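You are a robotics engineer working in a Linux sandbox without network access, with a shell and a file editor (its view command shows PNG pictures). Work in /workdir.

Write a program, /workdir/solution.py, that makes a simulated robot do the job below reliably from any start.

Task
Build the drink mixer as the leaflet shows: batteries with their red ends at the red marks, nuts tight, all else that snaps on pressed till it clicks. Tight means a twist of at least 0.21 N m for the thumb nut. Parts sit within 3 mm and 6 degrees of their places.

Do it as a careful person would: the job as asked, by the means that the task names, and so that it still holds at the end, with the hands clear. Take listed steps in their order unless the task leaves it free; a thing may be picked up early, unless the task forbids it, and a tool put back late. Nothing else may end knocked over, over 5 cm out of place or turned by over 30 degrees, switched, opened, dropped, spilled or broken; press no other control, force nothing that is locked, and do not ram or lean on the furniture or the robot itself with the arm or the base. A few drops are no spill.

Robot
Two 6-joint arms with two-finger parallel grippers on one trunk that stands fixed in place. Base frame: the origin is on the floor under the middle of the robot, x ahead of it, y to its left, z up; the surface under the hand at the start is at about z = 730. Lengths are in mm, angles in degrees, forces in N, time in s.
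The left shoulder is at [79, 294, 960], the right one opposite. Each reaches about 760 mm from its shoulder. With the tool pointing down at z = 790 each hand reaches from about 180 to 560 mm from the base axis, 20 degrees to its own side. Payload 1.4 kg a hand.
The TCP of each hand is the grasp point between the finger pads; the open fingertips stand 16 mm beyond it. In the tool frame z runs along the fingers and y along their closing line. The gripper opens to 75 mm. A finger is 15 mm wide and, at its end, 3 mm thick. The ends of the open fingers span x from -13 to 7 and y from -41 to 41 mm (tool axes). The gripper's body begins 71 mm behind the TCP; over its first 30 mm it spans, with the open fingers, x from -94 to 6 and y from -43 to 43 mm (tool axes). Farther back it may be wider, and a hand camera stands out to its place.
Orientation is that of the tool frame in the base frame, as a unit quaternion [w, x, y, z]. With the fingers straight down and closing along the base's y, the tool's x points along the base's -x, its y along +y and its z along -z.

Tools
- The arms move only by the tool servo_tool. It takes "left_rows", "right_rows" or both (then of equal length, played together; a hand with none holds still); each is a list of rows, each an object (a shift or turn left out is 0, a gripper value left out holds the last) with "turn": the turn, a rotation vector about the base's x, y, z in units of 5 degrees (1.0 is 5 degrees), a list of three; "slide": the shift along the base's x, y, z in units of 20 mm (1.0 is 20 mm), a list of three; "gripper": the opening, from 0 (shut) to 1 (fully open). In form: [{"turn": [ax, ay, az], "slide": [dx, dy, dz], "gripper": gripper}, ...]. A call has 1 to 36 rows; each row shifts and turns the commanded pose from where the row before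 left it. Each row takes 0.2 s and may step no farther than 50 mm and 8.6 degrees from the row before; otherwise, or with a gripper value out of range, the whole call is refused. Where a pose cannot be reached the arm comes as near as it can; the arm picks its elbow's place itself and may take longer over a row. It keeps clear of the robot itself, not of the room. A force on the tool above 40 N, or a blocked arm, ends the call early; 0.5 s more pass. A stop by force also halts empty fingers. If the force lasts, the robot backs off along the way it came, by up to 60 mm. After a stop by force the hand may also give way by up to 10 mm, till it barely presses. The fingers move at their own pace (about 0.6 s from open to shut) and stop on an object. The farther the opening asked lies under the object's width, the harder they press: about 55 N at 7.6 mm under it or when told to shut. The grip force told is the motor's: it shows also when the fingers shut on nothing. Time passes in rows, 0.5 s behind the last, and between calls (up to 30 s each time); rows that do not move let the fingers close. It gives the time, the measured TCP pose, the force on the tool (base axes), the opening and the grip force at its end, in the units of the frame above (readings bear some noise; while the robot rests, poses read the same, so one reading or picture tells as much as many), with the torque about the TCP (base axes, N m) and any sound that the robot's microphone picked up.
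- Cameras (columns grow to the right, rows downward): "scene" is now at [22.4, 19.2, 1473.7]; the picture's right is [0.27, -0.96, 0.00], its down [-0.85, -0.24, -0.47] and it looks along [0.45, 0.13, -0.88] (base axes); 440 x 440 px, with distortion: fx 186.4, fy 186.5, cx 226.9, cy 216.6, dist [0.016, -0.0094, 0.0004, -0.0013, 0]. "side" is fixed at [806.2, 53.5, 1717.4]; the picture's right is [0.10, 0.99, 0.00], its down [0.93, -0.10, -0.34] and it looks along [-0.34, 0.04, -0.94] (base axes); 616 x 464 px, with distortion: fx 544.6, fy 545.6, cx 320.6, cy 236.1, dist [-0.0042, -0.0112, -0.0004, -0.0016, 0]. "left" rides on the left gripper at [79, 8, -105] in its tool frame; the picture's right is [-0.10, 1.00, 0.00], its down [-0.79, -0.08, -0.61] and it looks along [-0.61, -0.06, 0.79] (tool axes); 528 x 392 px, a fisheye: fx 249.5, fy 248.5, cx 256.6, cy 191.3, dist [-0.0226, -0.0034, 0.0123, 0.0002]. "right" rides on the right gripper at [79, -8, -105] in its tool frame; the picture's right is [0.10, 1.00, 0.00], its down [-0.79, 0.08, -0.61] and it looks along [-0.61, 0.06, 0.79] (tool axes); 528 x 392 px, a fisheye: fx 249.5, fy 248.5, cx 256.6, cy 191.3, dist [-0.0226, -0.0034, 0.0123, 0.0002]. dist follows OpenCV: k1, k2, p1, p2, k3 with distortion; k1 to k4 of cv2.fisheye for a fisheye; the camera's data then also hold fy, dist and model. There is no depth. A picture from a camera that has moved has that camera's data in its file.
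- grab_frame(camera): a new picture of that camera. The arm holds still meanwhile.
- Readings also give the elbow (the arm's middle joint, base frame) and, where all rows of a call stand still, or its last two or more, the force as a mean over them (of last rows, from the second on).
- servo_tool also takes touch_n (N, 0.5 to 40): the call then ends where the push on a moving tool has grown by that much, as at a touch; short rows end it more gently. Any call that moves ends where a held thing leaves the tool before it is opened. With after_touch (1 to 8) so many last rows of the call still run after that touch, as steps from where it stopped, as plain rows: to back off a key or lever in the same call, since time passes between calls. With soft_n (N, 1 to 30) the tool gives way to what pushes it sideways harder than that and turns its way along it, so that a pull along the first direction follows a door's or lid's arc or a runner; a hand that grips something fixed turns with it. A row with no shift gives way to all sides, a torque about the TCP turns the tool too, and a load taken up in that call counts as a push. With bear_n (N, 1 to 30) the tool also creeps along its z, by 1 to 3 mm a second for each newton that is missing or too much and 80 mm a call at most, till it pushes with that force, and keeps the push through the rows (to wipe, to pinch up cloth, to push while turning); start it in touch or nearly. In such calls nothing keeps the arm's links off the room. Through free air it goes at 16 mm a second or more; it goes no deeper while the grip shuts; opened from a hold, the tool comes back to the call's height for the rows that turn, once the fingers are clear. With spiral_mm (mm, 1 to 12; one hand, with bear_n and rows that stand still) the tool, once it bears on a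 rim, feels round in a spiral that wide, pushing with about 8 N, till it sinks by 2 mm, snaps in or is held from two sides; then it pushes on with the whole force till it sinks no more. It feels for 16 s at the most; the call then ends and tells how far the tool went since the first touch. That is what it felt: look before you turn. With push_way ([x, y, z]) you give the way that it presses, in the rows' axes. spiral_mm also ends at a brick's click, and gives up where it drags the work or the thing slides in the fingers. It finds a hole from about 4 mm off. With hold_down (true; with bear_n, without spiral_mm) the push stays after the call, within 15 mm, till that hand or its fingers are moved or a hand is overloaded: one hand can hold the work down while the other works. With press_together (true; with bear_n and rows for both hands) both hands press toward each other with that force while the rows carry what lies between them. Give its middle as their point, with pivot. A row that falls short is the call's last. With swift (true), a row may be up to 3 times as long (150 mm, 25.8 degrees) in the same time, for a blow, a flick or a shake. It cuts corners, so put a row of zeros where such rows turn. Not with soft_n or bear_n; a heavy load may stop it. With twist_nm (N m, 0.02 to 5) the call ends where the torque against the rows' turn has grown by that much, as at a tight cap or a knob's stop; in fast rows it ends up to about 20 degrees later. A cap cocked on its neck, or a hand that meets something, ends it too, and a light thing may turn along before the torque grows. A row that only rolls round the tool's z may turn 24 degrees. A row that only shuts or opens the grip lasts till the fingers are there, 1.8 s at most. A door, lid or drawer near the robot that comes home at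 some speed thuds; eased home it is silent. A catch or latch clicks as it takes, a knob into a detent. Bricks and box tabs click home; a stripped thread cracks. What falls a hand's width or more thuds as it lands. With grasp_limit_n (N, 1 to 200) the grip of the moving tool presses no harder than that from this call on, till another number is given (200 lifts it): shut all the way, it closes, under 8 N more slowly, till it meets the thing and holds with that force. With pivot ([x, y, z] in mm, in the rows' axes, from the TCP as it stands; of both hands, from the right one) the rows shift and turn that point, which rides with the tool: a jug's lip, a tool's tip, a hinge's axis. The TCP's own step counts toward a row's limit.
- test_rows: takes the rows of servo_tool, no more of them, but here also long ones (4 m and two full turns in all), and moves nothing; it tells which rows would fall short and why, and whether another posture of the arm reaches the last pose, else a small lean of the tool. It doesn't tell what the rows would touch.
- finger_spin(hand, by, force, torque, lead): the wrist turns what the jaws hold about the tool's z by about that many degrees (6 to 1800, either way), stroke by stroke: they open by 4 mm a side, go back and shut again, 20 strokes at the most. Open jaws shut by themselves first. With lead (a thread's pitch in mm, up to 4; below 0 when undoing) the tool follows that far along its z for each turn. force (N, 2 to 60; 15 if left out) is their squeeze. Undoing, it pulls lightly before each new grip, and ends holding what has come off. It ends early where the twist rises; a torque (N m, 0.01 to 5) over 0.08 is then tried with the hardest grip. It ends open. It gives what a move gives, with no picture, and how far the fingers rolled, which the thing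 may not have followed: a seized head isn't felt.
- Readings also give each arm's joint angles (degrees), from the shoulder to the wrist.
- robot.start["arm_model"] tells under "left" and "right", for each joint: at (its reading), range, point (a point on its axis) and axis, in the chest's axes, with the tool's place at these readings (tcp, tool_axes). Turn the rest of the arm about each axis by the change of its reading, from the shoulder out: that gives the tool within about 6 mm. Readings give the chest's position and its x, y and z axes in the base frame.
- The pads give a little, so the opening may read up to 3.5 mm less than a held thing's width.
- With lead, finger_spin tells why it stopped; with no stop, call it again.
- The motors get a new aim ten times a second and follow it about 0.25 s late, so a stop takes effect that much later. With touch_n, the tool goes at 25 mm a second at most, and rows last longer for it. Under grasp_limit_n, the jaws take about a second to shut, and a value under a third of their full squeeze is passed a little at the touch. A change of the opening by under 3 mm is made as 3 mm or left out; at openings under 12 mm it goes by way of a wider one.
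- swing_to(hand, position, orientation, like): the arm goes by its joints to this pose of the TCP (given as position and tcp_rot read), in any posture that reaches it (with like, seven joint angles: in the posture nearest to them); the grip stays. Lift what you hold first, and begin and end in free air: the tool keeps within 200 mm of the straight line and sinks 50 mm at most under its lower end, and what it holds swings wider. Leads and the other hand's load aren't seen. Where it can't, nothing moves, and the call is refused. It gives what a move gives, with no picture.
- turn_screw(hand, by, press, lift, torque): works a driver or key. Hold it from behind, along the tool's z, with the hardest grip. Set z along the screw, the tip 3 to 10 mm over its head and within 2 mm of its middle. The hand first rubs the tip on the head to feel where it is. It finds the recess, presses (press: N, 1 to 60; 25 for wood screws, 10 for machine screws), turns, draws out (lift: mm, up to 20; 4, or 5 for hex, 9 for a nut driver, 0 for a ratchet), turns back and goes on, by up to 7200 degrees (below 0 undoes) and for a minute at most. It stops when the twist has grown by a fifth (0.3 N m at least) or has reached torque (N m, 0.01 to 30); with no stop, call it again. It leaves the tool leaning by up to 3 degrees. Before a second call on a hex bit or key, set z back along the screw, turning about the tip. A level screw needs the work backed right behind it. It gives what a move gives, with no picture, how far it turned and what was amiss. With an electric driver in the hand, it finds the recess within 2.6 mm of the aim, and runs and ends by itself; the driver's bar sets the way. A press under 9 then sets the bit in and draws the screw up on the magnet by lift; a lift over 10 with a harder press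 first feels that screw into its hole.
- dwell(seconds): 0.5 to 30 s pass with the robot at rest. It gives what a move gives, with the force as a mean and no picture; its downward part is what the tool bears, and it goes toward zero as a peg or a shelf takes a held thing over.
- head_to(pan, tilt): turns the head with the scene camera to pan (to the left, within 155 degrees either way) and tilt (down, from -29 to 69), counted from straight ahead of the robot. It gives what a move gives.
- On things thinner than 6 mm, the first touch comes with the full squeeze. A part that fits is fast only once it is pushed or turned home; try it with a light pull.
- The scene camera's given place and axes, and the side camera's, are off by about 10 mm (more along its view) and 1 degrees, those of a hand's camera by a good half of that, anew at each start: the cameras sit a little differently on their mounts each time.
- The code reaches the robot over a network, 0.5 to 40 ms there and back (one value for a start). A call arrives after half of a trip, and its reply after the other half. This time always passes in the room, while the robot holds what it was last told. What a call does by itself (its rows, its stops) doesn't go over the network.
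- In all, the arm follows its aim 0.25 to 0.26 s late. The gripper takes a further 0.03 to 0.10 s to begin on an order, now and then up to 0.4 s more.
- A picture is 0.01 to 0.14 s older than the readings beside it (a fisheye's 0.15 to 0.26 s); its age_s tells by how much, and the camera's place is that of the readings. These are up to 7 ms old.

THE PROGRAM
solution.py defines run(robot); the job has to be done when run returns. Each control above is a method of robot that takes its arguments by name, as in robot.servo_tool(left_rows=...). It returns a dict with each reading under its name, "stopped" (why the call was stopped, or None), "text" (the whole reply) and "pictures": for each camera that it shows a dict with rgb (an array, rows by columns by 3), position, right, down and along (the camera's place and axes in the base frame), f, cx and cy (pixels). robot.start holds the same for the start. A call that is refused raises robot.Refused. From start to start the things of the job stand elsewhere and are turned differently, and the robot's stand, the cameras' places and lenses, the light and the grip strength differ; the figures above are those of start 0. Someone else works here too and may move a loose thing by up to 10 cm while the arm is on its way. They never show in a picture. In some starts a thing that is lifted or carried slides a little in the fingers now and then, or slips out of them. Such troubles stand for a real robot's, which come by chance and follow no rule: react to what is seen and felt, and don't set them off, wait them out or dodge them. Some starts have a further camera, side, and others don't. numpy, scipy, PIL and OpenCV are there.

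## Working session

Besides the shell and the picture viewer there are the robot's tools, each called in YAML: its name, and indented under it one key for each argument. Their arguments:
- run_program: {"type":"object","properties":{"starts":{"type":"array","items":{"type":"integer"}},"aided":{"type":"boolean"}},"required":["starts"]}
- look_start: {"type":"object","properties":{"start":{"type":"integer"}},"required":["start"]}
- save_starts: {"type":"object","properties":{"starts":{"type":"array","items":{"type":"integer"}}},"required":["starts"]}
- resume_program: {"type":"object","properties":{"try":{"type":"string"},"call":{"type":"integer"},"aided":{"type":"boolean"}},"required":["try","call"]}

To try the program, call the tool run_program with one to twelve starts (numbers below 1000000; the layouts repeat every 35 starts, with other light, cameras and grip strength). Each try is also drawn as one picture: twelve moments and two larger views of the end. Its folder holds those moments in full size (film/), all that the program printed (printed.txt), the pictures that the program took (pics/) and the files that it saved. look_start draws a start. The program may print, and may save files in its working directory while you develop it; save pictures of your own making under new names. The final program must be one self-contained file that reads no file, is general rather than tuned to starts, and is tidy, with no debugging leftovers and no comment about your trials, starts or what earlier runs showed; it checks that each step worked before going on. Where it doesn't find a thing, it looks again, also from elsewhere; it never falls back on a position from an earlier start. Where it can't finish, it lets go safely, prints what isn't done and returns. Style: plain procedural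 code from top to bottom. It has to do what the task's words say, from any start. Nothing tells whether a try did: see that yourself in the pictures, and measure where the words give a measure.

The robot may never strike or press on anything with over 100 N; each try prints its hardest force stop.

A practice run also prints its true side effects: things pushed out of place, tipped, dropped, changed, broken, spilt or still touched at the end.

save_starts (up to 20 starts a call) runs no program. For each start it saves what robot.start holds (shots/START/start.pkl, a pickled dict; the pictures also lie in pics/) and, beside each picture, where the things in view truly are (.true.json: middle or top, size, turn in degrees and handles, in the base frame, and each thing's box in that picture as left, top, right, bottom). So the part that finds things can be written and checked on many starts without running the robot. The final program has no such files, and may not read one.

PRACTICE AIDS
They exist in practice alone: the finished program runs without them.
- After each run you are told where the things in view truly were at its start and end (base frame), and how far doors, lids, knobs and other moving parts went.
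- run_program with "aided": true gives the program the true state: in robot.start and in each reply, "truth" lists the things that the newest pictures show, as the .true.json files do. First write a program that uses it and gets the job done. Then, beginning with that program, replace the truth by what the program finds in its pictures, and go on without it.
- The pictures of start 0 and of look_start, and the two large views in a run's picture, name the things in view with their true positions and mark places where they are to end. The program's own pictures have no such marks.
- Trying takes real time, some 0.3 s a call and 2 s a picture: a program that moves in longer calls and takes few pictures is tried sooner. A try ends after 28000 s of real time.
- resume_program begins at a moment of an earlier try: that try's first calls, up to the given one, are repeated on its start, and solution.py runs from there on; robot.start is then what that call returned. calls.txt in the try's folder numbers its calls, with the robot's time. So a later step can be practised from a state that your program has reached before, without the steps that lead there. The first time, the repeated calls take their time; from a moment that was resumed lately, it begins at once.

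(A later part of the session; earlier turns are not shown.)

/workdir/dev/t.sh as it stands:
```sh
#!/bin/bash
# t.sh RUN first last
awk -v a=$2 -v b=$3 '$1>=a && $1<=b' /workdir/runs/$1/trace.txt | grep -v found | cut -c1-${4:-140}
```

```bash
cd /workdir && cp solution.py final_v1.py && dev/t.sh 054_start355 1040 1135 200 | head -40; echo ...; dev/t.sh 054_start355 1200 1420 200 | head -60
```

```text
1051   touch (-4.5, 0) 0.8 [-0.5 -0.1  4.8] [ 0.8 -0.7 -0. ] F[0.4 1.4 2.1]
1064   touch (4.5, 0) 0.4 [4.5 6.1 4.5] [ 0.6 -0.5  0. ] F[-2.   3.9  2.7]
1074   touch (0, 3.8) 2.5 [-2.6  3.5  6.6] [ 0.6 -0.4  0.1] F[-0.4  0.3  1.4]
1087   touch (0, -3.8) 1.5 [5.1 0.7 5.6] [ 0.7 -0.6 -0.2] F[-1.3  0.1  0.9]
1099   touch (-3.5, 2) 1.4 [-2.9 -0.3  5.5] [ 0.6 -0.3  0. ] F[-0.6  1.5  1.1]
1112   touch (-3.5, -2) 1.6 [ 1.9 -2.4  5.7] [ 0.6 -0.6 -0.2] F[-0.1  1.4 -0.2]
1125   touch (3.5, 2) 1.7 [0.8 6.9 5.8] [ 0.8 -0.6  0.1] F[0.9 0.9 1.5]
1135   touch (3.5, -2) 1.8 [5.9 4.6 5.8] [ 0.6 -0.6 -0.1] F[-0.7  1.1  1. ]
...
1201   fit dish [1.4 1.2 2.2] [-0.1 -0.  -0. ] m 0.40 c 0.72 v 1 (0.40 0.32)
1267 CK 1362s cpu 215s
1267 JOB dish [271.3  -6.9] [50.  0.] ('right', 17) tilt 48 180 135 merit 43
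1270   fit dish [ 0.3 -1.2 -0.4] [-0.  0. -0.] m 0.42 c 0.62 v 1 (0.42 0.42)
1274   fit dish [ 0.3 -0.  -0.1] [ 0. -0.  0.] m 0.40 c 0.43 v 2 (0.40 0.40)
1277   fit dish [ 0.  -0.3  0.4] [-0.1 -0.   0. ] m 0.47 c 0.14 v 3 (0.47 0.47)
1278   shut dish [-0.  -0.4 -0.9] [ 0.3  0.1 -0.1] w 1.5
1279   in hand [ 0.1  0.8 -0.1] [ 0.1 -0.9 -0. ] m 0.46
1281   in hand [-0.1  0.2 -1. ] [ 0.9  0.7 -0. ] m 0.42 0.44 0.17 0.17
1284   in hand [ 0.1  0.  -0.2] [ 0.4 -0.7 -0. ] m 0.43 0.21 0.15 0.18
1284   base [-0.5  1.3  0.1] [0.1 0.  0.1] m 0.53
1291   in hand [-0.1  0.1  0.1] [ 0.4  0.3 -0. ] m 0.39 0.27 0.18 0.22
1291   base [ 0.8 -1.1  0.2] [-0.   0.3 -0.1] m 0.53
1300   touch (6, 0) 0.2 [-8.9  9.   4.4] [0.9 1.  0.1] F[-1.9 -0.9  3.2]
1313   touch (0, 0) -3.7 [0.  0.3 0.4] [ 0.3  0.2 -0.1] F[-5.6 -3.3  9.3]
1313   down 0.3 [0.  0.3 0.4] [ 0.3  0.2 -0.1] F[-5.6 -3.3  9.3]
1317   base [-0.4  0.   0. ] [-0.  -0.1 -0.1] m 0.58
1317   SITS dish [-1.   1.1  0.9] [ 0.4  0.3 -0. ] m 0.43 0.40 c 0.08
1317 CK 1406s cpu 222s
1317 JOB beaker [372.2 243.9] [50.  0.] ('left', 6) tilt 20 0 15 merit 49
1322   fit beaker [-0.9 -0.1 -0.2] [-0.1  0.1  0.1] m 0.50 c 0.48 v 1 (0.49 0.50)
1326   fit beaker [ 0.   0.5 -0.1] [-0.   0.1  0. ] m 0.50 c 0.61 v 2 (0.50 0.50)
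1332   fit beaker [-0.6 -0.1  0.2] [ 0.1  0.2 -0.1] m 0.50 c 0.43 v 3 (0.50 0.50)
1333   shut beaker [-1.3 -0.8  0.1] [ 0.  -0.   0.2] w 57.6
1334   in hand [0.1 0.3 0.2] [ 0.2  0.  -0. ] m 0.41
1336   in hand [ 0.3 -0.1  0.2] [-0.  -0.2 -0. ] m 0.45 0.44 0.13 0.10 0.35 0.20
1339   in hand [-0.  -0.1  0.1] [-0. -0. -0.] m 0.49 0.48 0.21 0.15 0.38 0.14
1339   base [-0.  -1.4 -1. ] [ 0.2 -0.  -0.1] m 0.47
1345   in hand [-0.1  0.1  0. ] [ 0.  0. -0.] m 0.47 0.48 0.24 0.23 0.38 0.18
1345   base [0.6 0.5 0.2] [-0.1 -0.1  0.1] m 0.47
1356   touch (0, 0) -6.9 [-0.3  0.6  0.6] [ 0.3 -0.1  0.1] F[ 1.7 -2.   1.6]
1360   down -0.0 [0.6 1.4 0. ] [ 0.2 -0.2 -0. ] F[ 5.3 -4.4  5.1]
1368   centred [-0.6 -0.2  1.7] [-0.1  0.1  0.1] F[-1.5  1.1 -0.4]
1371   base [-0.9 -0.8 -0.1] [ 0.1  0.  -0.1] m 0.47
1371   SITS beaker [-3.   0.8  1. ] [-0.  -0.1  0. ] m 0.58 0.59 c 0.80
1371   centre [1.7 2.7 0. ]
1390   base [ 0.1  0.8 -0.7] [0.1 0.  0.1] m 0.49
1390   SITS beaker [-0.1  0.   1.1] [ 0.1  0.  -0. ] m 0.58 0.57 c 0.96
1390   centre [-0.   0.1  0. ]
1391   base [-0. -0. -0.] [ 0.  0. -0.] m 0.48
1391   SITS beaker [-0.1  0.   1.2] [ 0.1 -0.  -0. ] m 0.57 0.57 c 0.92
1391 CK 1491s cpu 250s
1391 JOB sleeve [ 571.6 -293. ] [104.   0.] ('right', 17) tilt 20 345 165 merit 46
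1397   fit sleeve [ 0.3 -0.4  0.1] [-0.1  0.  -0.1] m 0.64 c 0.88 v 1 (0.64 0.64)
1404   fit sleeve [ 0.1  0.3 -0. ] [ 0. -0.  0.] m 0.54 c 0.79 v 2 (0.54 0.54)
1409   fit sleeve [0.1 0.3 0.1] [ 0.1 -0.1  0.2] m 0.54 c 0.76 v 3 (0.54 0.54)
1410   shut sleeve [ 1.4 -0.1 -0.6] [-0.5 -0.1 -0.1] w 16.2
1411   in hand [ 1.2 -0.4  0.2] [-0.2 -0.  -0. ] m 0.41
1413   in hand [-0.1  0.   0.3] [-0.   0.1 -0. ] m 0.48 0.38 0.32 0.28 0.33 0.18
1416   in hand [-0.2 -0.2 -0. ] [-0.2  0.1  0. ] m 0.48 0.35 0.34 0.33 0.30 0.26
1416   base [0.3 2.3 0.5] [-0.  -0.3  0.2] m 0.54
1419   in hand [-0.2 -0.2  0. ] [-0.1  0.1 -0. ] m 0.48 0.40 0.36 0.32 0.34 0.18
1419   base [-0.3 -0.2  0.5] [-0.3 -0.  -0. ] m 0.54
```

run_program:
  starts: [362,363,364,365,366,367,368,369,370]

```text
start 362: the program ran to its end; ended at 2245 s after 1091 calls; force stops 0; side effects: none; picture: runs/055_start362/film.png
truly, at the start (base frame, mm): mixer base middle [501.0, 24.0, 815.0], turned -91.0 degrees; drip dish middle [553.0, 336.0, 736.0], turned 3.0 degrees; steel beaker middle [550.0, 208.0, 775.0], turned 86.0 degrees; motor bridge middle [254.0, -52.0, 736.0], turned 91.0 degrees; post sleeve middle [425.0, -297.0, 795.0], turned -90.0 degrees; buffer ring middle [340.0, 160.0, 734.0], turned -64.0 degrees; post sleeve middle [475.0, -297.0, 795.0], turned -90.0 degrees; buffer ring middle [383.0, -175.0, 734.0], turned 179.0 degrees; whisk middle [671.0, -278.0, 786.0], turned 53.0 degrees; mixer battery middle [386.0, 238.0, 741.0], turned 96.0 degrees; mixer battery middle [242.0, 189.0, 737.0], turned 79.0 degrees; mixer battery middle [659.0, 313.0, 737.0], turned 120.0 degrees; mixer battery middle [347.0, 87.0, 737.0], turned 175.0 degrees; thumb nut middle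 [289.0, -219.0, 737.0], turned -117.0 degrees; thumb nut middle [342.0, -197.0, 737.0], turned 82.0 degrees; battery cover middle [438.0, 341.0, 740.0], turned -77.0 degrees
truly, at the end (base frame, mm): mixer base middle [453.0, -29.0, 815.0], turned -100.0 degrees; drip dish middle [553.0, 336.0, 736.0], turned 3.0 degrees; steel beaker middle [268.0, 210.0, 775.0], turned 26.0 degrees; motor bridge middle [254.0, -52.0, 736.0], turned 91.0 degrees; post sleeve middle [425.0, -297.0, 795.0], turned -90.0 degrees; buffer ring middle [340.0, 160.0, 734.0], turned -64.0 degrees; post sleeve middle [475.0, -297.0, 795.0], turned -90.0 degrees; buffer ring middle [383.0, -175.0, 734.0], turned 179.0 degrees; whisk middle [671.0, -278.0, 786.0], turned 53.0 degrees; mixer battery middle [427.0, 63.0, 761.0], turned -100.0 degrees; mixer battery middle [179.0, 176.0, 737.0], turned 76.0 degrees; mixer battery middle [482.0, 53.0, 761.0], turned -100.0 degrees; mixer battery middle [509.0, 48.0, 761.0], turned -100.0 degrees; thumb nut middle [289.0, -219.0, 737.0], turned -117.0 degrees; thumb nut middle [342.0, -197.0, 737.0], turned 82.0 degrees; battery cover middle [438.0, 341.0, 740.0], turned -77.0 degrees
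Trouble: the battery is not where it was
Trouble: the battery cannot be reached
Trouble: the battery cannot be reached
Trouble: the battery cannot be reached
Trouble: the battery cannot be reached
Trouble: the battery cannot be reached
Trouble: the battery cannot be reached
Trouble: the battery cannot be reached
Trouble: the battery cannot be reached
Trouble: the battery cannot be reached
Trouble: the battery cannot be reached
Trouble: the battery cannot be reached
Trouble: the battery cannot be reached
Not done: battery, knob, cover, dish, beaker, sleeve, check of the beaker, centring of the beaker, bridge, ring, nut, whisk, motor, cap, check of the snap joints

start 363: the program ran to its end; ended at 2799 s after 1994 calls; force stops 0; side effects: none; picture: runs/055_start363/film.png
truly, at the start (base frame, mm): mixer base middle [583.0, 20.0, 815.0], turned -91.0 degrees; drip dish middle [603.0, 319.0, 736.0], turned 31.0 degrees; steel beaker middle [701.0, 233.0, 775.0], turned 171.0 degrees; motor bridge middle [492.0, -152.0, 736.0], turned 1.0 degrees; post sleeve middle [525.0, -297.0, 795.0], turned -90.0 degrees; buffer ring middle [718.0, 27.0, 734.0], turned -131.0 degrees; post sleeve middle [575.0, -297.0, 795.0], turned -90.0 degrees; buffer ring middle [358.0, -12.0, 734.0], turned -12.0 degrees; whisk middle [460.0, -64.0, 786.0], turned -171.0 degrees; mixer battery middle [419.0, 15.0, 737.0], turned -20.0 degrees; mixer battery middle [779.0, 267.0, 737.0], turned 129.0 degrees; mixer battery middle [374.0, 202.0, 737.0], turned 147.0 degrees; mixer battery middle [499.0, 356.0, 737.0], turned -167.0 degrees; thumb nut middle [333.0, -156.0, 737.0], turned -104.0 degrees; thumb nut middle [527.0, -218.0, 737.0], turned 66.0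 degrees; battery cover middle [413.0, 106.0, 740.0], turned 86.0 degrees
truly, at the end (base frame, mm): mixer base middle [470.0, 22.0, 815.0], turned -88.0 degrees; drip dish middle [471.0, -29.0, 760.0], turned -40.0 degrees; steel beaker middle [472.0, -29.0, 804.0], turned -38.0 degrees; motor bridge middle [471.0, -27.0, 874.0], turned 92.0 degrees; post sleeve middle [473.0, -82.0, 811.0], turned -54.0 degrees; buffer ring middle [470.0, 26.0, 884.0], turned -92.0 degrees; post sleeve middle [470.0, 26.0, 811.0], turned 17.0 degrees; buffer ring middle [473.0, -81.0, 884.0], turned 21.0 degrees; whisk middle [471.0, -27.0, 836.0], turned 10.0 degrees; mixer battery middle [481.0, 109.0, 761.0], turned -89.0 degrees; mixer battery middle [425.0, 107.0, 761.0], turned -88.0 degrees; mixer battery middle [453.0, 108.0, 761.0], turned -88.0 degrees; thumb nut middle [473.0, -82.0, 896.0], turned 56.0 degrees; thumb nut middle [470.0, 26.0, 896.0], turned 128.0 degrees; battery cover middle [467.0, 108.0, 778.0], turned -88.0 degrees; speed knob middle [419.0, 47.0, 763.0], turned -40.0 degrees
Trouble: the battery is not where it was
The mixer is built.

start 364: the program ran to its end; ended at 2473 s after 1800 calls; force stops 0; side effects: none; picture: runs/055_start364/film.png
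truly, at the start (base frame, mm): mixer base middle [531.0, -69.0, 815.0], turned -92.0 degrees; drip dish middle [650.0, 227.0, 736.0], turned -142.0 degrees; steel beaker middle [560.0, 122.0, 775.0], turned -78.0 degrees; motor bridge middle [263.0, -424.0, 736.0], turned -90.0 degrees; post sleeve middle [425.0, -397.0, 795.0], turned -90.0 degrees; buffer ring middle [249.0, 185.0, 734.0], turned -160.0 degrees; post sleeve middle [475.0, -397.0, 795.0], turned -90.0 degrees; buffer ring middle [366.0, -10.0, 734.0], turned -149.0 degrees; whisk middle [402.0, -198.0, 786.0], turned 165.0 degrees; mixer battery middle [287.0, 3.0, 737.0], turned -126.0 degrees; mixer battery middle [272.0, 121.0, 737.0], turned 60.0 degrees; mixer battery middle [357.0, 50.0, 737.0], turned 32.0 degrees; mixer battery middle [561.0, 208.0, 737.0], turned -123.0 degrees; thumb nut middle [393.0, -343.0, 737.0], turned 17.0 degrees; thumb nut middle [493.0, -333.0, 737.0], turned -89.0 degrees; battery cover middle [422.0, 213.0, 740.0], turned -81.0 degrees
truly, at the end (base frame, mm): mixer base middle [478.0, -85.0, 815.0], turned -68.0 degrees; drip dish middle [497.0, -133.0, 760.0], turned -150.0 degrees; steel beaker middle [496.0, -131.0, 804.0], turned -70.0 degrees; motor bridge middle [496.0, -132.0, 874.0], turned 112.0 degrees; post sleeve middle [517.0, -181.0, 811.0], turned 22.0 degrees; buffer ring middle [475.0, -82.0, 884.0], turned 102.0 degrees; post sleeve middle [476.0, -82.0, 811.0], turned 7.0 degrees; buffer ring middle [517.0, -181.0, 884.0], turned 143.0 degrees; whisk middle [496.0, -132.0, 836.0], turned 103.0 degrees; mixer battery middle [406.0, -22.0, 761.0], turned -67.0 degrees; mixer battery middle [432.0, -11.0, 761.0], turned -68.0 degrees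; mixer battery middle [458.0, 0.0, 761.0], turned -68.0 degrees; mixer battery middle [484.0, 10.0, 761.0], turned -68.0 degrees; thumb nut middle [476.0, -82.0, 896.0], turned 93.0 degrees; thumb nut middle [517.0, -182.0, 896.0], turned 1.0 degrees; battery cover middle [445.0, -6.0, 778.0], turned -68.0 degrees
The mixer is built.

start 365: the program ran to its end; ended at 2274 s after 1568 calls; force stops 0; side effects: none; picture: runs/055_start365/film.png
truly, at the start (base frame, mm): mixer base middle [457.0, 71.0, 815.0], turned -91.0 degrees; drip dish middle [742.0, 353.0, 736.0], turned 134.0 degrees; steel beaker middle [546.0, 378.0, 775.0], turned -90.0 degrees; motor bridge middle [243.0, 56.0, 736.0], turned -146.0 degrees; post sleeve middle [425.0, -247.0, 795.0], turned -90.0 degrees; buffer ring middle [533.0, -123.0, 734.0], turned 102.0 degrees; post sleeve middle [475.0, -247.0, 795.0], turned -90.0 degrees; buffer ring middle [358.0, -186.0, 734.0], turned 29.0 degrees; whisk middle [678.0, -221.0, 786.0], turned 86.0 degrees; mixer battery middle [300.0, 397.0, 737.0], turned 66.0 degrees; mixer battery middle [550.0, 307.0, 737.0], turned 179.0 degrees; mixer battery middle [264.0, 303.0, 737.0], turned 8.0 degrees; mixer battery middle [307.0, 219.0, 737.0], turned 5.0 degrees; thumb nut middle [240.0, -261.0, 737.0], turned 68.0 degrees; thumb nut middle [382.0, -121.0, 737.0], turned 140.0 degrees; battery cover middle [436.0, 340.0, 740.0], turned -95.0 degrees
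truly, at the end (base frame, mm): mixer base middle [457.0, 71.0, 815.0], turned -91.0 degrees; drip dish middle [456.0, 20.0, 760.0], turned 94.0 degrees; steel beaker middle [455.0, 22.0, 804.0], turned 117.0 degrees; motor bridge middle [456.0, 22.0, 874.0], turned -91.0 degrees; post sleeve middle [455.0, -32.0, 811.0], turned -1.0 degrees; buffer ring middle [458.0, 76.0, 884.0], turned 145.0 degrees; post sleeve middle [458.0, 76.0, 811.0], turned -17.0 degrees; buffer ring middle [455.0, -33.0, 884.0], turned 106.0 degrees; whisk middle [456.0, 22.0, 836.0], turned -170.0 degrees; mixer battery middle [473.0, 157.0, 761.0], turned -91.0 degrees; mixer battery middle [417.0, 158.0, 761.0], turned -91.0 degrees; mixer battery middle [501.0, 157.0, 761.0], turned -91.0 degrees; mixer battery middle [445.0, 158.0, 761.0], turned -92.0 degrees; thumb nut middle [455.0, -33.0, 896.0], turned 103.0 degrees; thumb nut middle [457.0, 75.0, 896.0], turned 135.0 degrees; battery cover middle [459.0, 157.0, 778.0], turned 89.0 degrees
Trouble: the battery is not where it was
The mixer is built.

start 366: the program ran to its end; ended at 2418 s after 1791 calls; force stops 0; side effects: none; picture: runs/055_start366/film.png
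truly, at the start (base frame, mm): mixer base middle [610.0, -74.0, 815.0], turned -85.0 degrees; drip dish middle [796.0, 192.0, 736.0], turned -20.0 degrees; steel beaker middle [657.0, 111.0, 775.0], turned -84.0 degrees; motor bridge middle [496.0, -270.0, 736.0], turned 1.0 degrees; post sleeve middle [525.0, -397.0, 795.0], turned -90.0 degrees; buffer ring middle [481.0, -165.0, 734.0], turned 119.0 degrees; post sleeve middle [575.0, -397.0, 795.0], turned -90.0 degrees; buffer ring middle [551.0, -352.0, 734.0], turned 22.0 degrees; whisk middle [331.0, -196.0, 786.0], turned -111.0 degrees; mixer battery middle [355.0, 61.0, 737.0], turned -64.0 degrees; mixer battery middle [416.0, 68.0, 737.0], turned 147.0 degrees; mixer battery middle [419.0, -20.0, 737.0], turned -168.0 degrees; mixer battery middle [381.0, 138.0, 737.0], turned -40.0 degrees; thumb nut middle [405.0, -337.0, 737.0], turned 99.0 degrees; thumb nut middle [480.0, -332.0, 737.0], turned -63.0 degrees; battery cover middle [538.0, 191.0, 740.0], turned -91.0 degrees
truly, at the end (base frame, mm): mixer base middle [447.0, -106.0, 815.0], turned -82.0 degrees; drip dish middle [455.0, -156.0, 760.0], turned -49.0 degrees; steel beaker middle [454.0, -155.0, 804.0], turned -166.0 degrees; motor bridge middle [455.0, -155.0, 874.0], turned -82.0 degrees; post sleeve middle [447.0, -101.0, 811.0], turned 8.0 degrees; buffer ring middle [462.0, -208.0, 884.0], turned -176.0 degrees; post sleeve middle [462.0, -208.0, 811.0], turned 37.0 degrees; buffer ring middle [447.0, -101.0, 884.0], turned -154.0 degrees; whisk middle [455.0, -155.0, 836.0], turned -148.0 degrees; mixer battery middle [449.0, -19.0, 761.0], turned -82.0 degrees; mixer battery middle [477.0, -15.0, 761.0], turned -82.0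 degrees; mixer battery middle [393.0, -27.0, 761.0], turned -82.0 degrees; mixer battery middle [421.0, -23.0, 761.0], turned -82.0 degrees; thumb nut middle [462.0, -209.0, 896.0], turned -112.0 degrees; thumb nut middle [447.0, -102.0, 896.0], turned -168.0 degrees; battery cover middle [435.0, -21.0, 778.0], turned -82.0 degrees
The mixer is built.

start 367: the program ran to its end; ended at 2762 s after 1948 calls; force stops 0; side effects: none; picture: runs/055_start367/film.png
truly, at the start (base frame, mm): mixer base middle [510.0, -83.0, 815.0], turned -87.0 degrees; drip dish middle [648.0, 226.0, 736.0], turned -90.0 degrees; steel beaker middle [801.0, 173.0, 775.0], turned -88.0 degrees; motor bridge middle [516.0, -308.0, 736.0], turned -24.0 degrees; post sleeve middle [475.0, -397.0, 795.0], turned -90.0 degrees; buffer ring middle [623.0, -33.0, 734.0], turned 22.0 degrees; post sleeve middle [525.0, -397.0, 795.0], turned -90.0 degrees; buffer ring middle [367.0, -2.0, 734.0], turned 44.0 degrees; whisk middle [691.0, -399.0, 786.0], turned -14.0 degrees; mixer battery middle [613.0, 146.0, 737.0], turned 137.0 degrees; mixer battery middle [273.0, -6.0, 737.0], turned -74.0 degrees; mixer battery middle [380.0, -137.0, 737.0], turned -62.0 degrees; mixer battery middle [346.0, -62.0, 737.0], turned 59.0 degrees; thumb nut middle [274.0, -145.0, 737.0], turned 126.0 degrees; thumb nut middle [317.0, -241.0, 737.0], turned -126.0 degrees; battery cover middle [477.0, 230.0, 740.0], turned -100.0 degrees
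truly, at the end (base frame, mm): mixer base middle [477.0, -76.0, 815.0], turned -74.0 degrees; drip dish middle [491.0, -125.0, 760.0], turned -99.0 degrees; steel beaker middle [491.0, -123.0, 804.0], turned 125.0 degrees; motor bridge middle [492.0, -125.0, 874.0], turned -74.0 degrees; post sleeve middle [477.0, -73.0, 811.0], turned -100.0 degrees; buffer ring middle [507.0, -176.0, 884.0], turned 75.0 degrees; post sleeve middle [506.0, -176.0, 811.0], turned -72.0 degrees; buffer ring middle [477.0, -72.0, 884.0], turned 3.0 degrees; whisk middle [491.0, -124.0, 836.0], turned -10.0 degrees; mixer battery middle [494.0, 18.0, 761.0], turned -74.0 degrees; mixer battery middle [413.0, -5.0, 761.0], turned -74.0 degrees; mixer battery middle [467.0, 10.0, 761.0], turned -74.0 degrees; mixer battery middle [440.0, 2.0, 761.0], turned -74.0 degrees; thumb nut middle [476.0, -72.0, 896.0], turned 47.0 degrees; thumb nut middle [506.0, -176.0, 896.0], turned -102.0 degrees; battery cover middle [453.0, 6.0, 778.0], turned -74.0 degrees
Trouble: the battery is not where it was
The mixer is built.

start 368: the program ran to its end; ended at 2112 s after 1463 calls; force stops 0; side effects: none; picture: runs/055_start368/film.png
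truly, at the start (base frame, mm): mixer base middle [481.0, 26.0, 815.0], turned -89.0 degrees; drip dish middle [573.0, 291.0, 736.0], turned -93.0 degrees; steel beaker middle [529.0, 214.0, 775.0], turned -90.0 degrees; motor bridge middle [267.0, -39.0, 736.0], turned -161.0 degrees; post sleeve middle [425.0, -297.0, 795.0], turned -90.0 degrees; buffer ring middle [299.0, 351.0, 734.0], turned 27.0 degrees; post sleeve middle [475.0, -297.0, 795.0], turned -90.0 degrees; buffer ring middle [616.0, -132.0, 734.0], turned 85.0 degrees; whisk middle [640.0, -227.0, 786.0], turned -178.0 degrees; mixer battery middle [289.0, 208.0, 737.0], turned 116.0 degrees; mixer battery middle [345.0, 172.0, 737.0], turned -109.0 degrees; mixer battery middle [289.0, 104.0, 737.0], turned -34.0 degrees; mixer battery middle [284.0, 277.0, 737.0], turned 178.0 degrees; thumb nut middle [331.0, -176.0, 737.0], turned -122.0 degrees; thumb nut middle [535.0, -240.0, 737.0], turned -4.0 degrees; battery cover middle [441.0, 301.0, 740.0], turned -97.0 degrees
truly, at the end (base frame, mm): mixer base middle [449.0, 29.0, 815.0], turned -89.0 degrees; drip dish middle [450.0, -20.0, 760.0], turned -57.0 degrees; steel beaker middle [449.0, -20.0, 804.0], turned 165.0 degrees; motor bridge middle [451.0, -21.0, 874.0], turned -89.0 degrees; post sleeve middle [451.0, -74.0, 811.0], turned 47.0 degrees; buffer ring middle [449.0, 33.0, 884.0], turned -16.0 degrees; post sleeve middle [449.0, 33.0, 811.0], turned 17.0 degrees; buffer ring middle [451.0, -74.0, 884.0], turned 56.0 degrees; whisk middle [450.0, -22.0, 836.0], turned -134.0 degrees; mixer battery middle [490.0, 116.0, 761.0], turned -90.0 degrees; mixer battery middle [462.0, 115.0, 761.0], turned -90.0 degrees; mixer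 battery middle [434.0, 115.0, 761.0], turned -90.0 degrees; thumb nut middle [451.0, -75.0, 896.0], turned 82.0 degrees; thumb nut middle [449.0, 33.0, 896.0], turned -55.0 degrees; battery cover middle [448.0, 115.0, 778.0], turned -89.0 degrees; speed knob middle [399.0, 54.0, 763.0], turned -165.0 degrees
The mixer is built.

start 369: the program ran to its end; ended at 2435 s after 1662 calls; force stops 0; side effects: none; picture: runs/055_start369/film.png
truly, at the start (base frame, mm): mixer base middle [536.0, 107.0, 815.0], turned 80.0 degrees; drip dish middle [697.0, 399.0, 736.0], turned -122.0 degrees; steel beaker middle [620.0, 308.0, 775.0], turned -82.0 degrees; motor bridge middle [641.0, -203.0, 736.0], turned 94.0 degrees; post sleeve middle [475.0, -197.0, 795.0], turned -90.0 degrees; buffer ring middle [387.0, 30.0, 734.0], turned 98.0 degrees; post sleeve middle [525.0, -197.0, 795.0], turned -90.0 degrees; buffer ring middle [387.0, 233.0, 734.0], turned 174.0 degrees; whisk middle [429.0, -190.0, 786.0], turned 174.0 degrees; mixer battery middle [430.0, 441.0, 737.0], turned -131.0 degrees; mixer battery middle [333.0, 180.0, 737.0], turned 40.0 degrees; mixer battery middle [501.0, 340.0, 741.0], turned -87.0 degrees; mixer battery middle [534.0, 313.0, 741.0], turned -91.0 degrees; thumb nut middle [448.0, -69.0, 737.0], turned 64.0 degrees; thumb nut middle [358.0, -92.0, 737.0], turned -60.0 degrees; battery cover middle [313.0, 393.0, 740.0], turned 101.0 degrees
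truly, at the end (base frame, mm): mixer base middle [480.0, 101.0, 815.0], turned 66.0 degrees; drip dish middle [499.0, 147.0, 760.0], turned -119.0 degrees; steel beaker middle [500.0, 147.0, 804.0], turned 179.0 degrees; motor bridge middle [500.0, 148.0, 874.0], turned -115.0 degrees; post sleeve middle [523.0, 196.0, 811.0], turned -11.0 degrees; buffer ring middle [478.0, 98.0, 884.0], turned -124.0 degrees; post sleeve middle [477.0, 98.0, 811.0], turned -130.0 degrees; buffer ring middle [522.0, 196.0, 884.0], turned 147.0 degrees; whisk middle [501.0, 147.0, 836.0], turned -137.0 degrees; mixer battery middle [406.0, 40.0, 761.0], turned 66.0 degrees; mixer battery middle [432.0, 29.0, 761.0], turned 66.0 degrees; mixer battery middle [457.0, 17.0, 761.0], turned 65.0 degrees; mixer battery middle [483.0, 6.0, 761.0], turned 65.0 degrees; thumb nut middle [478.0, 98.0, 896.0], turned -87.0 degrees; thumb nut middle [522.0, 196.0, 896.0], turned 43.0 degrees; battery cover middle [444.0, 23.0, 778.0], turned 66.0 degrees
Trouble: the battery is not where it was
The mixer is built.

start 370: the program ran to its end; ended at 2646 s after 1863 calls; force stops 0; side effects: none; picture: runs/055_start370/film.png
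truly, at the start (base frame, mm): mixer base middle [527.0, 182.0, 815.0], turned -93.0 degrees; drip dish middle [716.0, 460.0, 736.0], turned -75.0 degrees; steel beaker middle [313.0, 317.0, 775.0], turned 57.0 degrees; motor bridge middle [499.0, -6.0, 736.0], turned 2.0 degrees; post sleeve middle [475.0, -147.0, 795.0], turned -90.0 degrees; buffer ring middle [381.0, 190.0, 734.0], turned -113.0 degrees; post sleeve middle [525.0, -147.0, 795.0], turned -90.0 degrees; buffer ring middle [633.0, -26.0, 734.0], turned 16.0 degrees; whisk middle [355.0, 110.0, 786.0], turned -128.0 degrees; mixer battery middle [717.0, 371.0, 737.0], turned 131.0 degrees; mixer battery middle [643.0, 216.0, 737.0], turned -120.0 degrees; mixer battery middle [501.0, 368.0, 741.0], turned 90.0 degrees; mixer battery middle [380.0, 230.0, 737.0], turned -176.0 degrees; thumb nut middle [290.0, -66.0, 737.0], turned 31.0 degrees; thumb nut middle [388.0, -171.0, 737.0], turned 113.0 degrees; battery cover middle [470.0, 480.0, 740.0], turned -97.0 degrees
truly, at the end (base frame, mm): mixer base middle [471.0, 48.0, 815.0], turned -104.0 degrees; drip dish middle [460.0, -1.0, 760.0], turned -88.0 degrees; steel beaker middle [458.0, -1.0, 804.0], turned -2.0 degrees; motor bridge middle [459.0, -1.0, 874.0], turned -104.0 degrees; post sleeve middle [446.0, -53.0, 811.0], turned -121.0 degrees; buffer ring middle [473.0, 51.0, 884.0], turned -19.0 degrees; post sleeve middle [472.0, 52.0, 811.0], turned -134.0 degrees; buffer ring middle [445.0, -53.0, 884.0], turned 93.0 degrees; whisk middle [459.0, -1.0, 836.0], turned 173.0 degrees; mixer battery middle [451.0, 141.0, 761.0], turned -104.0 degrees; mixer battery middle [478.0, 134.0, 761.0], turned -104.0 degrees; mixer battery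 middle [505.0, 128.0, 761.0], turned -104.0 degrees; mixer battery middle [532.0, 121.0, 761.0], turned -104.0 degrees; thumb nut middle [446.0, -53.0, 896.0], turned -51.0 degrees; thumb nut middle [472.0, 52.0, 896.0], turned 88.0 degrees; battery cover middle [492.0, 131.0, 778.0], turned -104.0 degrees
Trouble: the ring is not where it was
The mixer is built.
```

```bash
cd /workdir && cat src/80_planning.py
```

```text
# ---------------------------------------------------------------- choosing what to do

COMFORT = 34
RAKE_POINTS = {"dish": (4, 12, 17), "bridge": (-4, 0), "battery": (-18, -13), "cover": (0, 3), "ring": (-6, 0), "nut": (-5, 0), "knob": (-5,), "cap": (-9,)}
NUISANCE = {"whisk": 40, "beaker": 25, "sleeve": 1000, "tray": 1000, "peg": 1000}


def movable():
    return [thing for thing in loose() if thing["kind"] != "sleeve"]


def suspects(place, things):
    """Groups of the things near a place that may be what hinders the hand, the smallest first."""
    near = sorted(things, key=lambda thing: norm(thing["T"][:2, 3] - place[:2]))
    return [[]] + [[thing] for thing in near[:6]] + [near[:count] for count in (2, 4, 8) if count <= len(near)]


def merit(kind, way, *eases):
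    """A chain of moves is about as good as its tightest one; a hold that is risky or has failed counts less."""
    return min(eases) + 0.4 * np.mean(eases) - HOLDS[kind][way[1]]["risk"] - 7 * state.failed.count((kind, way))


def best_ways(ways, count):
    """The easiest few ways of each hand."""
    return [way for hand in SIDE for way in sorted((way for way in ways if way[0] == hand), key=ways.get, reverse=True)[:count]]


def free_spots(thing, base, keep_free):
    """Poses on the bare table with room for this part, the roomy and near ones first; tall parts keep away from the base."""
    kind = thing["kind"]
    free = state.bare & (state.clutter <= TABLE) & ~keep_free
    for other in all_but(thing):
        free &= ~footprint(other, 0)
    distance = cv2.distanceTransform(free.astype(np.uint8), cv2.DIST_L2, 5) * CELL
    rests = [yawed(yaw) for yaw in (range(0, 180, 45) if kind in OBLONG else [0]) if kind != "battery"]
    rests += [yawed(yaw) @ RESTS[kind][-1] for yaw in range(0, 360, 45) if tilt_of(thing["T"]) > 45]
    spots = [shifted(rest, place) for place in lattice(range(230, 530, 35), range(-455, 456, 35), [TABLE]) for rest in rests]
    rooms = [distance[cells(apply(T, LOADS[kind]))].min() for T in spots]
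    busy = apply(base, lattice((-86, -4, 104), [0], [0]))
    costs = [0.05 * norm(T[:3, 3] - thing["T"][:3, 3]) + 0.05 * norm(T[:2, 3] - [340, 0]) - min(space, 40)
             + 0.006 * MIDDLES[kind][2] * max(0, 210 - norm(busy - T[:3, 3]).min()) for T, space in zip(spots, rooms)]
    return [spots[k] for k in np.argsort(costs) if rooms[k] > 14]


def plan_move(thing, picks, base, keep_free):
    """The best way to a spot from which the part can later go to its seat: merit, way, and the spot as it is put there."""
    kind, maps = thing["kind"], room(thing)
    later, at_seat = {}, room(the_base(), *movable(), thing, also=[{"kind": "base", "T": base}])
    for seat in free_seats(kind):
        for way, result in ways_to(kind, base @ seat, at_seat, seat=True).items():
            later[way] = max(result, later.get(way, result))
    best = (-99, None, None)
    for tried, T in enumerate(free_spots(thing, base, keep_free)):
        if best[0] > min(1.4 * best_ease(later), 1.4 * best_ease(picks) + 5, 45) - tried / 8:
            break
        puts = ways_to(kind, T, maps, best_ways(picks, 3))
        again = ways_to(kind, T, maps, best_ways(later, 4)) if puts else {}
        then = max((min(again[way][0], later[way][0]) for way in again), default=-20)
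        if puts and not again and kind != "battery":
            then += best_ease(ways_to(kind, T, maps, [way for way in later if HOLDS[kind][way[1]]["tilt"] > 40])) / 2
        for way, (ease_there, turn) in puts.items():
            score = merit(kind, way, min(picks[way][0], ease_there) + 5, then)
            if score > best[0]:
                best = (score, way, T @ yawed(turn))
    return best


def stances(thing, toward):
    """Where and how the shut fingertips can take a part along: a bonus, their place, and their tilt, roll and turn.
    Round parts are pressed behind their middle, lest they tip; a battery is rolled under a finger's flat side, or hooked."""
    kind = thing["kind"]
    middle, skin = apply(thing["T"], MIDDLES[kind]), apply(grounded(kind, thing["T"]), SKINS[kind])
    rolls, level = kind == "battery", skin[:, 2].max() - {"battery": 8, "dish": 6, "bridge": 6}.get(kind, 3)
    for tilt, roll, turn in lattice((15, 35, 45, 52, 58, 63, 68)[3 * rolls:], (90, -90, 60, -60, 0)[:5 - 3 * rolls], (0, 12, -12)):
        for rank, near in enumerate(RAKE_POINTS[kind]):
            yield 8 * (abs(roll) == 90 and kind != "bridge") - 3 * rank, np.r_[(middle + toward * near)[:2], level], tilt, roll, turn
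    for tilt, roll, turn in lattice((25, 35, 45, 52), [0], (0, 12, -12, 24, -24)) if rolls else []:
        behind = ((skin - middle) @ toward).min() - 9 - tilt / 6
        yield 0, np.r_[(middle + toward * behind)[:2], TABLE + 2], tilt, roll, turn


def plan_rake(thing, maps):
    """The best way to draw a part toward the robot with the fingertips: its merit, the hand, the tool's pose and the pull."""
    kind = thing["kind"]
    if kind not in RAKE_POINTS:
        return None
    middle, rolls = apply(thing["T"], MIDDLES[kind]), kind == "battery"
    hand = min(SIDE, key=lambda hand: reach(hand, middle))
    heading = bearing(hand, middle)
    toward = -rot([0, 0, heading])[:, 0]
    pulls = [rot([0, 0, turn]) @ toward * length for length in ((40,) if rolls else (90, 60, 35)) for turn in (0, 30, -30, 60, -60)[:5 - 2 * rolls]]
    pulls = [pull for pull in pulls if all(maps[2][footprint(thing, 0, drawn(thing, pull * share))].max() < TABLE + 9 for share in (0.35, 0.7, 1))]
    gains = [np.clip(best_ease(ways_to(kind, drawn(thing, pull), maps)), 0, 30) + 0.1 * pull @ toward for pull in pulls]
    order, options = np.argsort(gains)[::-1], []
    for bonus, point, tilt, roll, turn in stances(thing, toward):
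        T = fingertips_at(point, pointing(heading + turn, tilt, roll))
        there = ease(hand, T, 0, maps, 30)
        k = next((k for k in order if there >= 0 and min(ease(hand, shifted(T, pulls[k] * share), 0, maps, 30, True) for share in (0.5, 1)) >= 0), None)
        if k is not None:
            options.append((there + gains[k] + bonus, hand, T, pulls[k]))
    return max(options, key=lambda option: option[0], default=None)


def move_away(thing, base, keep_free, depth=0):
    """Puts a part where it is out of the way and handy; else draws it nearer, or first moves what hinders either."""
    kind, front, state.focus = thing["kind"], shifted(thing["T"], [-100, 0, 0]), thing
    groups = suspects(thing["T"][:3, 3] - [50, 0, 0], [other for other in movable() if other is not thing and depth < 2])
    for raking, least in ((False, 14), (True, 55), (False, 6), (True, 0), (False, 0)):
        for hindering in groups:
            maps = room(thing, *hindering)
            picks = {} if raking else ways_to(kind, thing["T"], maps)
            drawing = raking and plan_rake(thing, maps)
            if (drawing[0] if drawing else best_ease(picks)) < least:
                continue
            if hindering:
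                return move_away(hindering[0], base, keep_free | footprint(thing, 70) | footprint(thing, 70, front), depth + 1)
            if drawing:
                trace("RAKE", kind, thing["T"][:2, 3], drawing[1], "tilt %d" % tilt_of(drawing[2] @ pose(R=DOWN)), drawing[3], "ease %d" % drawing[0])  #D
                return rake(drawing[1], thing, *drawing[2:])
            return relocate(thing, picks, *plan_move(thing, picks, base, keep_free)[1:])
    state.cramped.append(thing["T"][:3, 3])
    raise Trouble(f"the {kind} cannot be reached")


def relocate(thing, picks, way, T):
    if way is None:
        raise Trouble(f"no room to put the {thing['kind']} down")
    trace("MOVE", thing["kind"], thing["T"][:2, 3], "to", T[:2, 3], way, "tilt", HOLDS[thing["kind"]][way[1]]["tilt"], "ease %d" % picks[way][0])  #D
    state.failed.append((thing["kind"], way))
    pick(way[0], thing, way[1], picks[way][1])
    set_down(way[0], T)
    state.failed.pop()
    thing["moves"] = thing.get("moves", 0) + 1


def strain(base):
    """How awkward it is to work on the base at this pose."""
    near, far = np.sort([[reach(hand, place) for place in apply(base, lattice((-86, -4, 104), [0], [0]))] for hand in SIDE], 0)
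    return 0.5 * (near - 470).clip(0).sum() + 0.12 * (far - 540).clip(0).sum()


def best_ease(ways):
    return max(ways.values(), default=[-50])[0]


def access(thing, maps):
    """How well the hands get at a part, from 0 to 60."""
    picking = 4.3 * best_ease(ways_to(thing["kind"], thing["T"], maps))
    return 60 if picking >= 60 else min(60, max(picking, (plan_rake(thing, maps) or [0])[0]))


def cramp(base, far):
    """How much the things that stay where they are hinder the work low on the base at this pose, and how much the mixer shields far parts."""
    there = [{"kind": "base", "T": base}]
    maps = room(the_base(), *movable(), also=there)
    cost = sum(2 * max(0, 26 - best_ease(ways_to(kind, base @ seat, maps, seat=True))) for kind in ("battery", "knob") for seat in LEAFLET[kind].seats)
    there += [{"kind": kind, "T": base @ LEAFLET[kind].seats[0]} for kind in ("bridge", "motor")]
    maps, covered = room(the_base(), *movable(), also=there), sweep(base)
    return cost + sum(2 * (unshielded - access(thing, maps)) for thing, unshielded in far if not lies_on(thing, covered))


def sweep(goal):
    """The table that the base slides over on its way to this pose."""
    base = the_base()
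    covered = footprint(base, 16, goal)
    for share in (0.2, 0.4, 0.6, 0.8):
        covered |= footprint(base, 8, between(base["T"], goal, share))
    return covered & ~footprint(base, 0)


def lies_on(thing, covered):
    return covered[cells(apply(thing["T"], LOADS[thing["kind"]]))].any()


def in_the_way(covered):
    return [thing for thing in state.things[1:] if lies_on(thing, covered)]


def drag_ways(goal, grips, maps):
    """Those of the grips that stay in reach and clear all the way to the goal."""
    for share in (1, 0.66, 0.33):
        there = ways_to("base", between(the_base()["T"], goal, share), maps, list(grips))
        grips = {way: min(grips[way], there[way]) for way in there}
    return grips


def plan_base():
    """Where the base is best worked on, if not where it stands."""
    base, maps = the_base(), room(the_base(), *movable())
    grips = ways_to("base", base["T"], room(*movable()))
    grips = {way: grips[way] for way in best_ways(grips, 8)}
    goals = [yawed(yaw_of(base["T"]) + turn, base["T"][:3, 3] + shift) for turn in (0, -12, 12, -24, 24, -40, 40, -60, 60)
             for shift in lattice(range(0, -261, -20), range(-120, 121, 20), [0])]
    costs = [strain(T) + 25 + 0.05 * norm(gap(base["T"], T)[0]) + 0.4 * norm(gap(base["T"], T)[1]) for T in goals]
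    far = [(thing, access(thing, maps)) for thing in movable() if min(reach(hand, thing["T"][:3, 3]) for hand in SIDE) > 580]
    least, best = strain(base["T"]) + cramp(base["T"], far), None
    for k in np.argsort(costs):
        if costs[k] >= least or not grips:
            break
        covered = sweep(goals[k])
        cost = costs[k] + sum(NUISANCE.get(thing["kind"], 15) for thing in in_the_way(covered))
        if cost < least and (covered & (state.clutter > TABLE + 40)).sum() < 40:
            cost += 3 * max(0, 26 - best_ease(drag_ways(goals[k], grips, maps)))
            cost += cramp(goals[k], far) if cost < least else 0
            if cost < least:
                least, best = cost, goals[k]
    trace("BASE", base["T"][:2, 3], "%.0f" % yaw_of(base["T"]), "strain %d" % strain(base["T"]), "cost %d" % least, best is not None and (best[:2, 3], int(yaw_of(best))))  #D
    return best


def place_base():
    """One move toward having the base where the hands reach all over it; what lies in its way is put aside first."""
    base = the_base()
    if "goal" not in base:
        base["goal"] = plan_base()
    if base["goal"] is None or norm(np.concatenate(gap(base["T"], base["goal"]))) < 20:
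        return True
    covered, box = sweep(base["goal"]), apply(between(base["T"], base["goal"], 0.5), [-86, 0, 0])
    if in_the_way(covered):
        move_away(min(in_the_way(covered), key=lambda thing: thing["T"][0, 3]), base["goal"], covered)
        return False
    for least in (18, 0):
        for hindering in suspects(box - [60, 0, 0], movable()):
            ways = drag_ways(base["goal"], ways_to("base", base["T"], room(*hindering)), room(base, *hindering))
            if best_ease(ways) >= least:
                if hindering:
                    move_away(hindering[0], base["goal"], covered | footprint(hindering[0], 70))
                else:
                    drag_base(*max(ways, key=lambda way: merit("base", way, ways[way][0])))
                return False
    return True


def clear_seats(kind):
    """Moves a loose part that keeps the hand from a seat. Tells whether there was one."""
    base = the_base()
    for seat in free_seats(kind):
        T = base["T"] @ seat
        now = best_ease(ways_to(kind, T, room(), seat=True))
        for hindering in suspects(T[:3, 3], [thing for thing in movable() if thing.get("moves", 0) < 2])[1:] if now < 24 else []:
            if best_ease(ways_to(kind, T, room(*hindering), seat=True)) > now + 5:
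                move_away(max(hindering, key=lambda thing: MIDDLES[thing["kind"]][2]), base["T"], footprint(base, 70))
                return True
    return False


def fetch_shielded():
    """Moves a part that the mixer, once it has grown, would shield from the hands. Tells whether there was one."""
    base = the_base()["T"]
    grown = [{"kind": kind, "T": base @ seat} for kind in ("beaker", "sleeve", "bridge", "motor") for seat in LEAFLET[kind].seats]
    now, later = room(*movable()), room(*movable(), also=grown)
    for thing in movable():
        if thing["kind"] != "beaker" and not thing.get("moves") and access(thing, later) < access(thing, now) - 5:
            trace("SHIELDED", thing["kind"], access(thing, later), access(thing, now))  #D
            move_away(thing, base, footprint(the_base(), 30))
            return True
    return False


def revisit(thing, seat):
    """Goes back to a part that lies in a seat, to look at it and press it home. Tells whether a hand could get there."""
    kind, home = thing["kind"], the_base()["T"] @ seat
    ways = ways_to(kind, home, room(thing), seat=True)
    if ways:
        hand, n = max(ways, key=ways.get)
        thing["grip"], turn = HOLDS[kind][n], ways[hand, n][1]
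        work_with(hand, thing["grip"]["width"] + LEAFLET[kind].spare)
        travel(hand, raised(home @ yawed(turn) @ thing["grip"]["G"], 30 + max(gap(home, thing["T"])[0][2], 0)))
        finish(hand, thing, seat, turn, state.snaps)
    return bool(ways)


def check_seated(kind):
    """Takes a close look at a part that was found lying in a seat. Tells whether there was one."""
    for thing, seat in itertools.product(loose(kind), free_seats(kind)):
        off = inv(the_base()["T"] @ seat) @ thing["T"]
        if norm(off[:3, 3]) < 10 and tilt_of(off) < 12 and not thing.get("checked") and revisit(thing, seat):
            return True
    return False


def fit_next(kind):
    """One move toward having all parts of this kind on the base. Tells whether they all are."""
    if not free_seats(kind):
        return True
    if not loose(kind):
        raise Trouble(f"no {kind} is to be seen")
    if check_seated(kind) or clear_seats(kind) or (kind == "beaker" and fetch_shielded()):
        return False
    base, nowhere, jobs, reachable = the_base()["T"], np.zeros(MAP_SIZE, bool), [], []
    for thing in loose(kind):
        maps = room(thing)
        picks = ways_to(kind, thing["T"], maps)
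        reachable.append((best_ease(picks) - 10 * thing.get("moves", 0), thing))
        for seat in free_seats(kind):
            for way, (ease_there, turn) in ways_to(kind, base @ seat, maps, list(picks), True).items():
                jobs.append((merit(kind, way, picks[way][0], ease_there), thing, picks, way, seat, turn))
    score, thing, picks, way, seat, turn = max(jobs, key=lambda job: job[0], default=[-99] + [None] * 5)
    if thing is None or (best_ease(picks) < 14 and not thing.get("moves") and kind != "sleeve"):
        thing = thing or max(reachable, key=lambda pair: pair[0])[1]
        if thing.get("moves", 0) > 2:
            raise Trouble(f"the {kind} cannot be brought to its place")
        move_away(thing, base, nowhere)
        return False
    if score < COMFORT and thing.get("moves", 0) < 2:
        better, *move = plan_move(thing, picks, base, nowhere)
        if better > score + {"sleeve": 10, "whisk": 16}.get(kind, 4) + 6 * thing.get("moves", 0):
            relocate(thing, picks, *move)
            return False
    trace("JOB", kind, thing["T"][:2, 3], seat[:2, 3], way, "tilt", HOLDS[kind][way[1]]["tilt"], picks[way][1], turn, "merit %d" % score)  #D
    state.failed.append((kind, way))
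    pick(way[0], thing, way[1], picks[way][1])
    mount(way[0], thing, seat, turn)
    if "seat" in thing:
        state.failed.pop()
    return not free_seats(kind)


def doubt_beaker():
    """The beaker has play in its dish and may have been pushed since: it counts as loose till it is seen to sit again."""
    beaker = mounted("beaker")[0]
    if mounted("bridge"):  #D
        return True  #D
    if ways_to("beaker", beaker["T"], room(beaker), seat=True):
        del beaker["seat"], beaker["checked"]
    return True


def fit_nuts():
    """One move toward having both nuts on and tight. Tells whether they are."""
    slack = [nut for nut in mounted("nut") if not nut.get("tight")]
    if slack:
        tighten(slack[0])
    else:
        fit_next("nut")
    return sum(bool(nut.get("tight")) for nut in mounted("nut")) == 2


def mend_snaps():
    """Presses the outer parts again for as long as a snap joint is known to have come undone."""
    for thing in mounted("cap") + mounted("cover", "knob"):
        if state.snaps < snaps_due():
            revisit(thing, thing["seat"])
    return True


def free_the_hands():
    """Puts down what is held, or lets go of it where it is if it does not come away, and takes the hands up."""
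    hand, thing = state.hand, state.held
    if thing and (thing["kind"] == "base" or thing["snags"] > 1 or not is_holding(hand)):
        release(hand, 8)
    elif thing:
        thing["snags"] += 1
        back_out(hand)
        way = (hand, next(n for n, grip in enumerate(HOLDS[thing["kind"]]) if grip is thing["grip"]))
        _, way, T = plan_move(thing, {way: (30, 0)}, the_base()["T"], np.zeros(MAP_SIZE, bool))
        if way is None:
            raise Trouble(f"no room to put the {thing['kind']} down")
        set_down(hand, T)
    for hand in SIDE:
        back_out(hand)


def persevere(step, *args):
    """Repeats a step till it is done; after any trouble the hands are freed and the table is looked over anew."""
    troubles, unsure = 0, not state.things
    for _ in range(40):
        try:
            if unsure:
                free_the_hands()
                take_stock(look_around())
                unsure = False
            checkpoint_now()  #D
            if step(*args):
                return True
        except (Trouble, ValueError, state.robot.Refused) as trouble:
            print("Trouble:", trouble)
            trace_trouble(trouble)  #D
            troubles, unsure = troubles + 1, True
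            if troubles > 12:
                break
    return False
```

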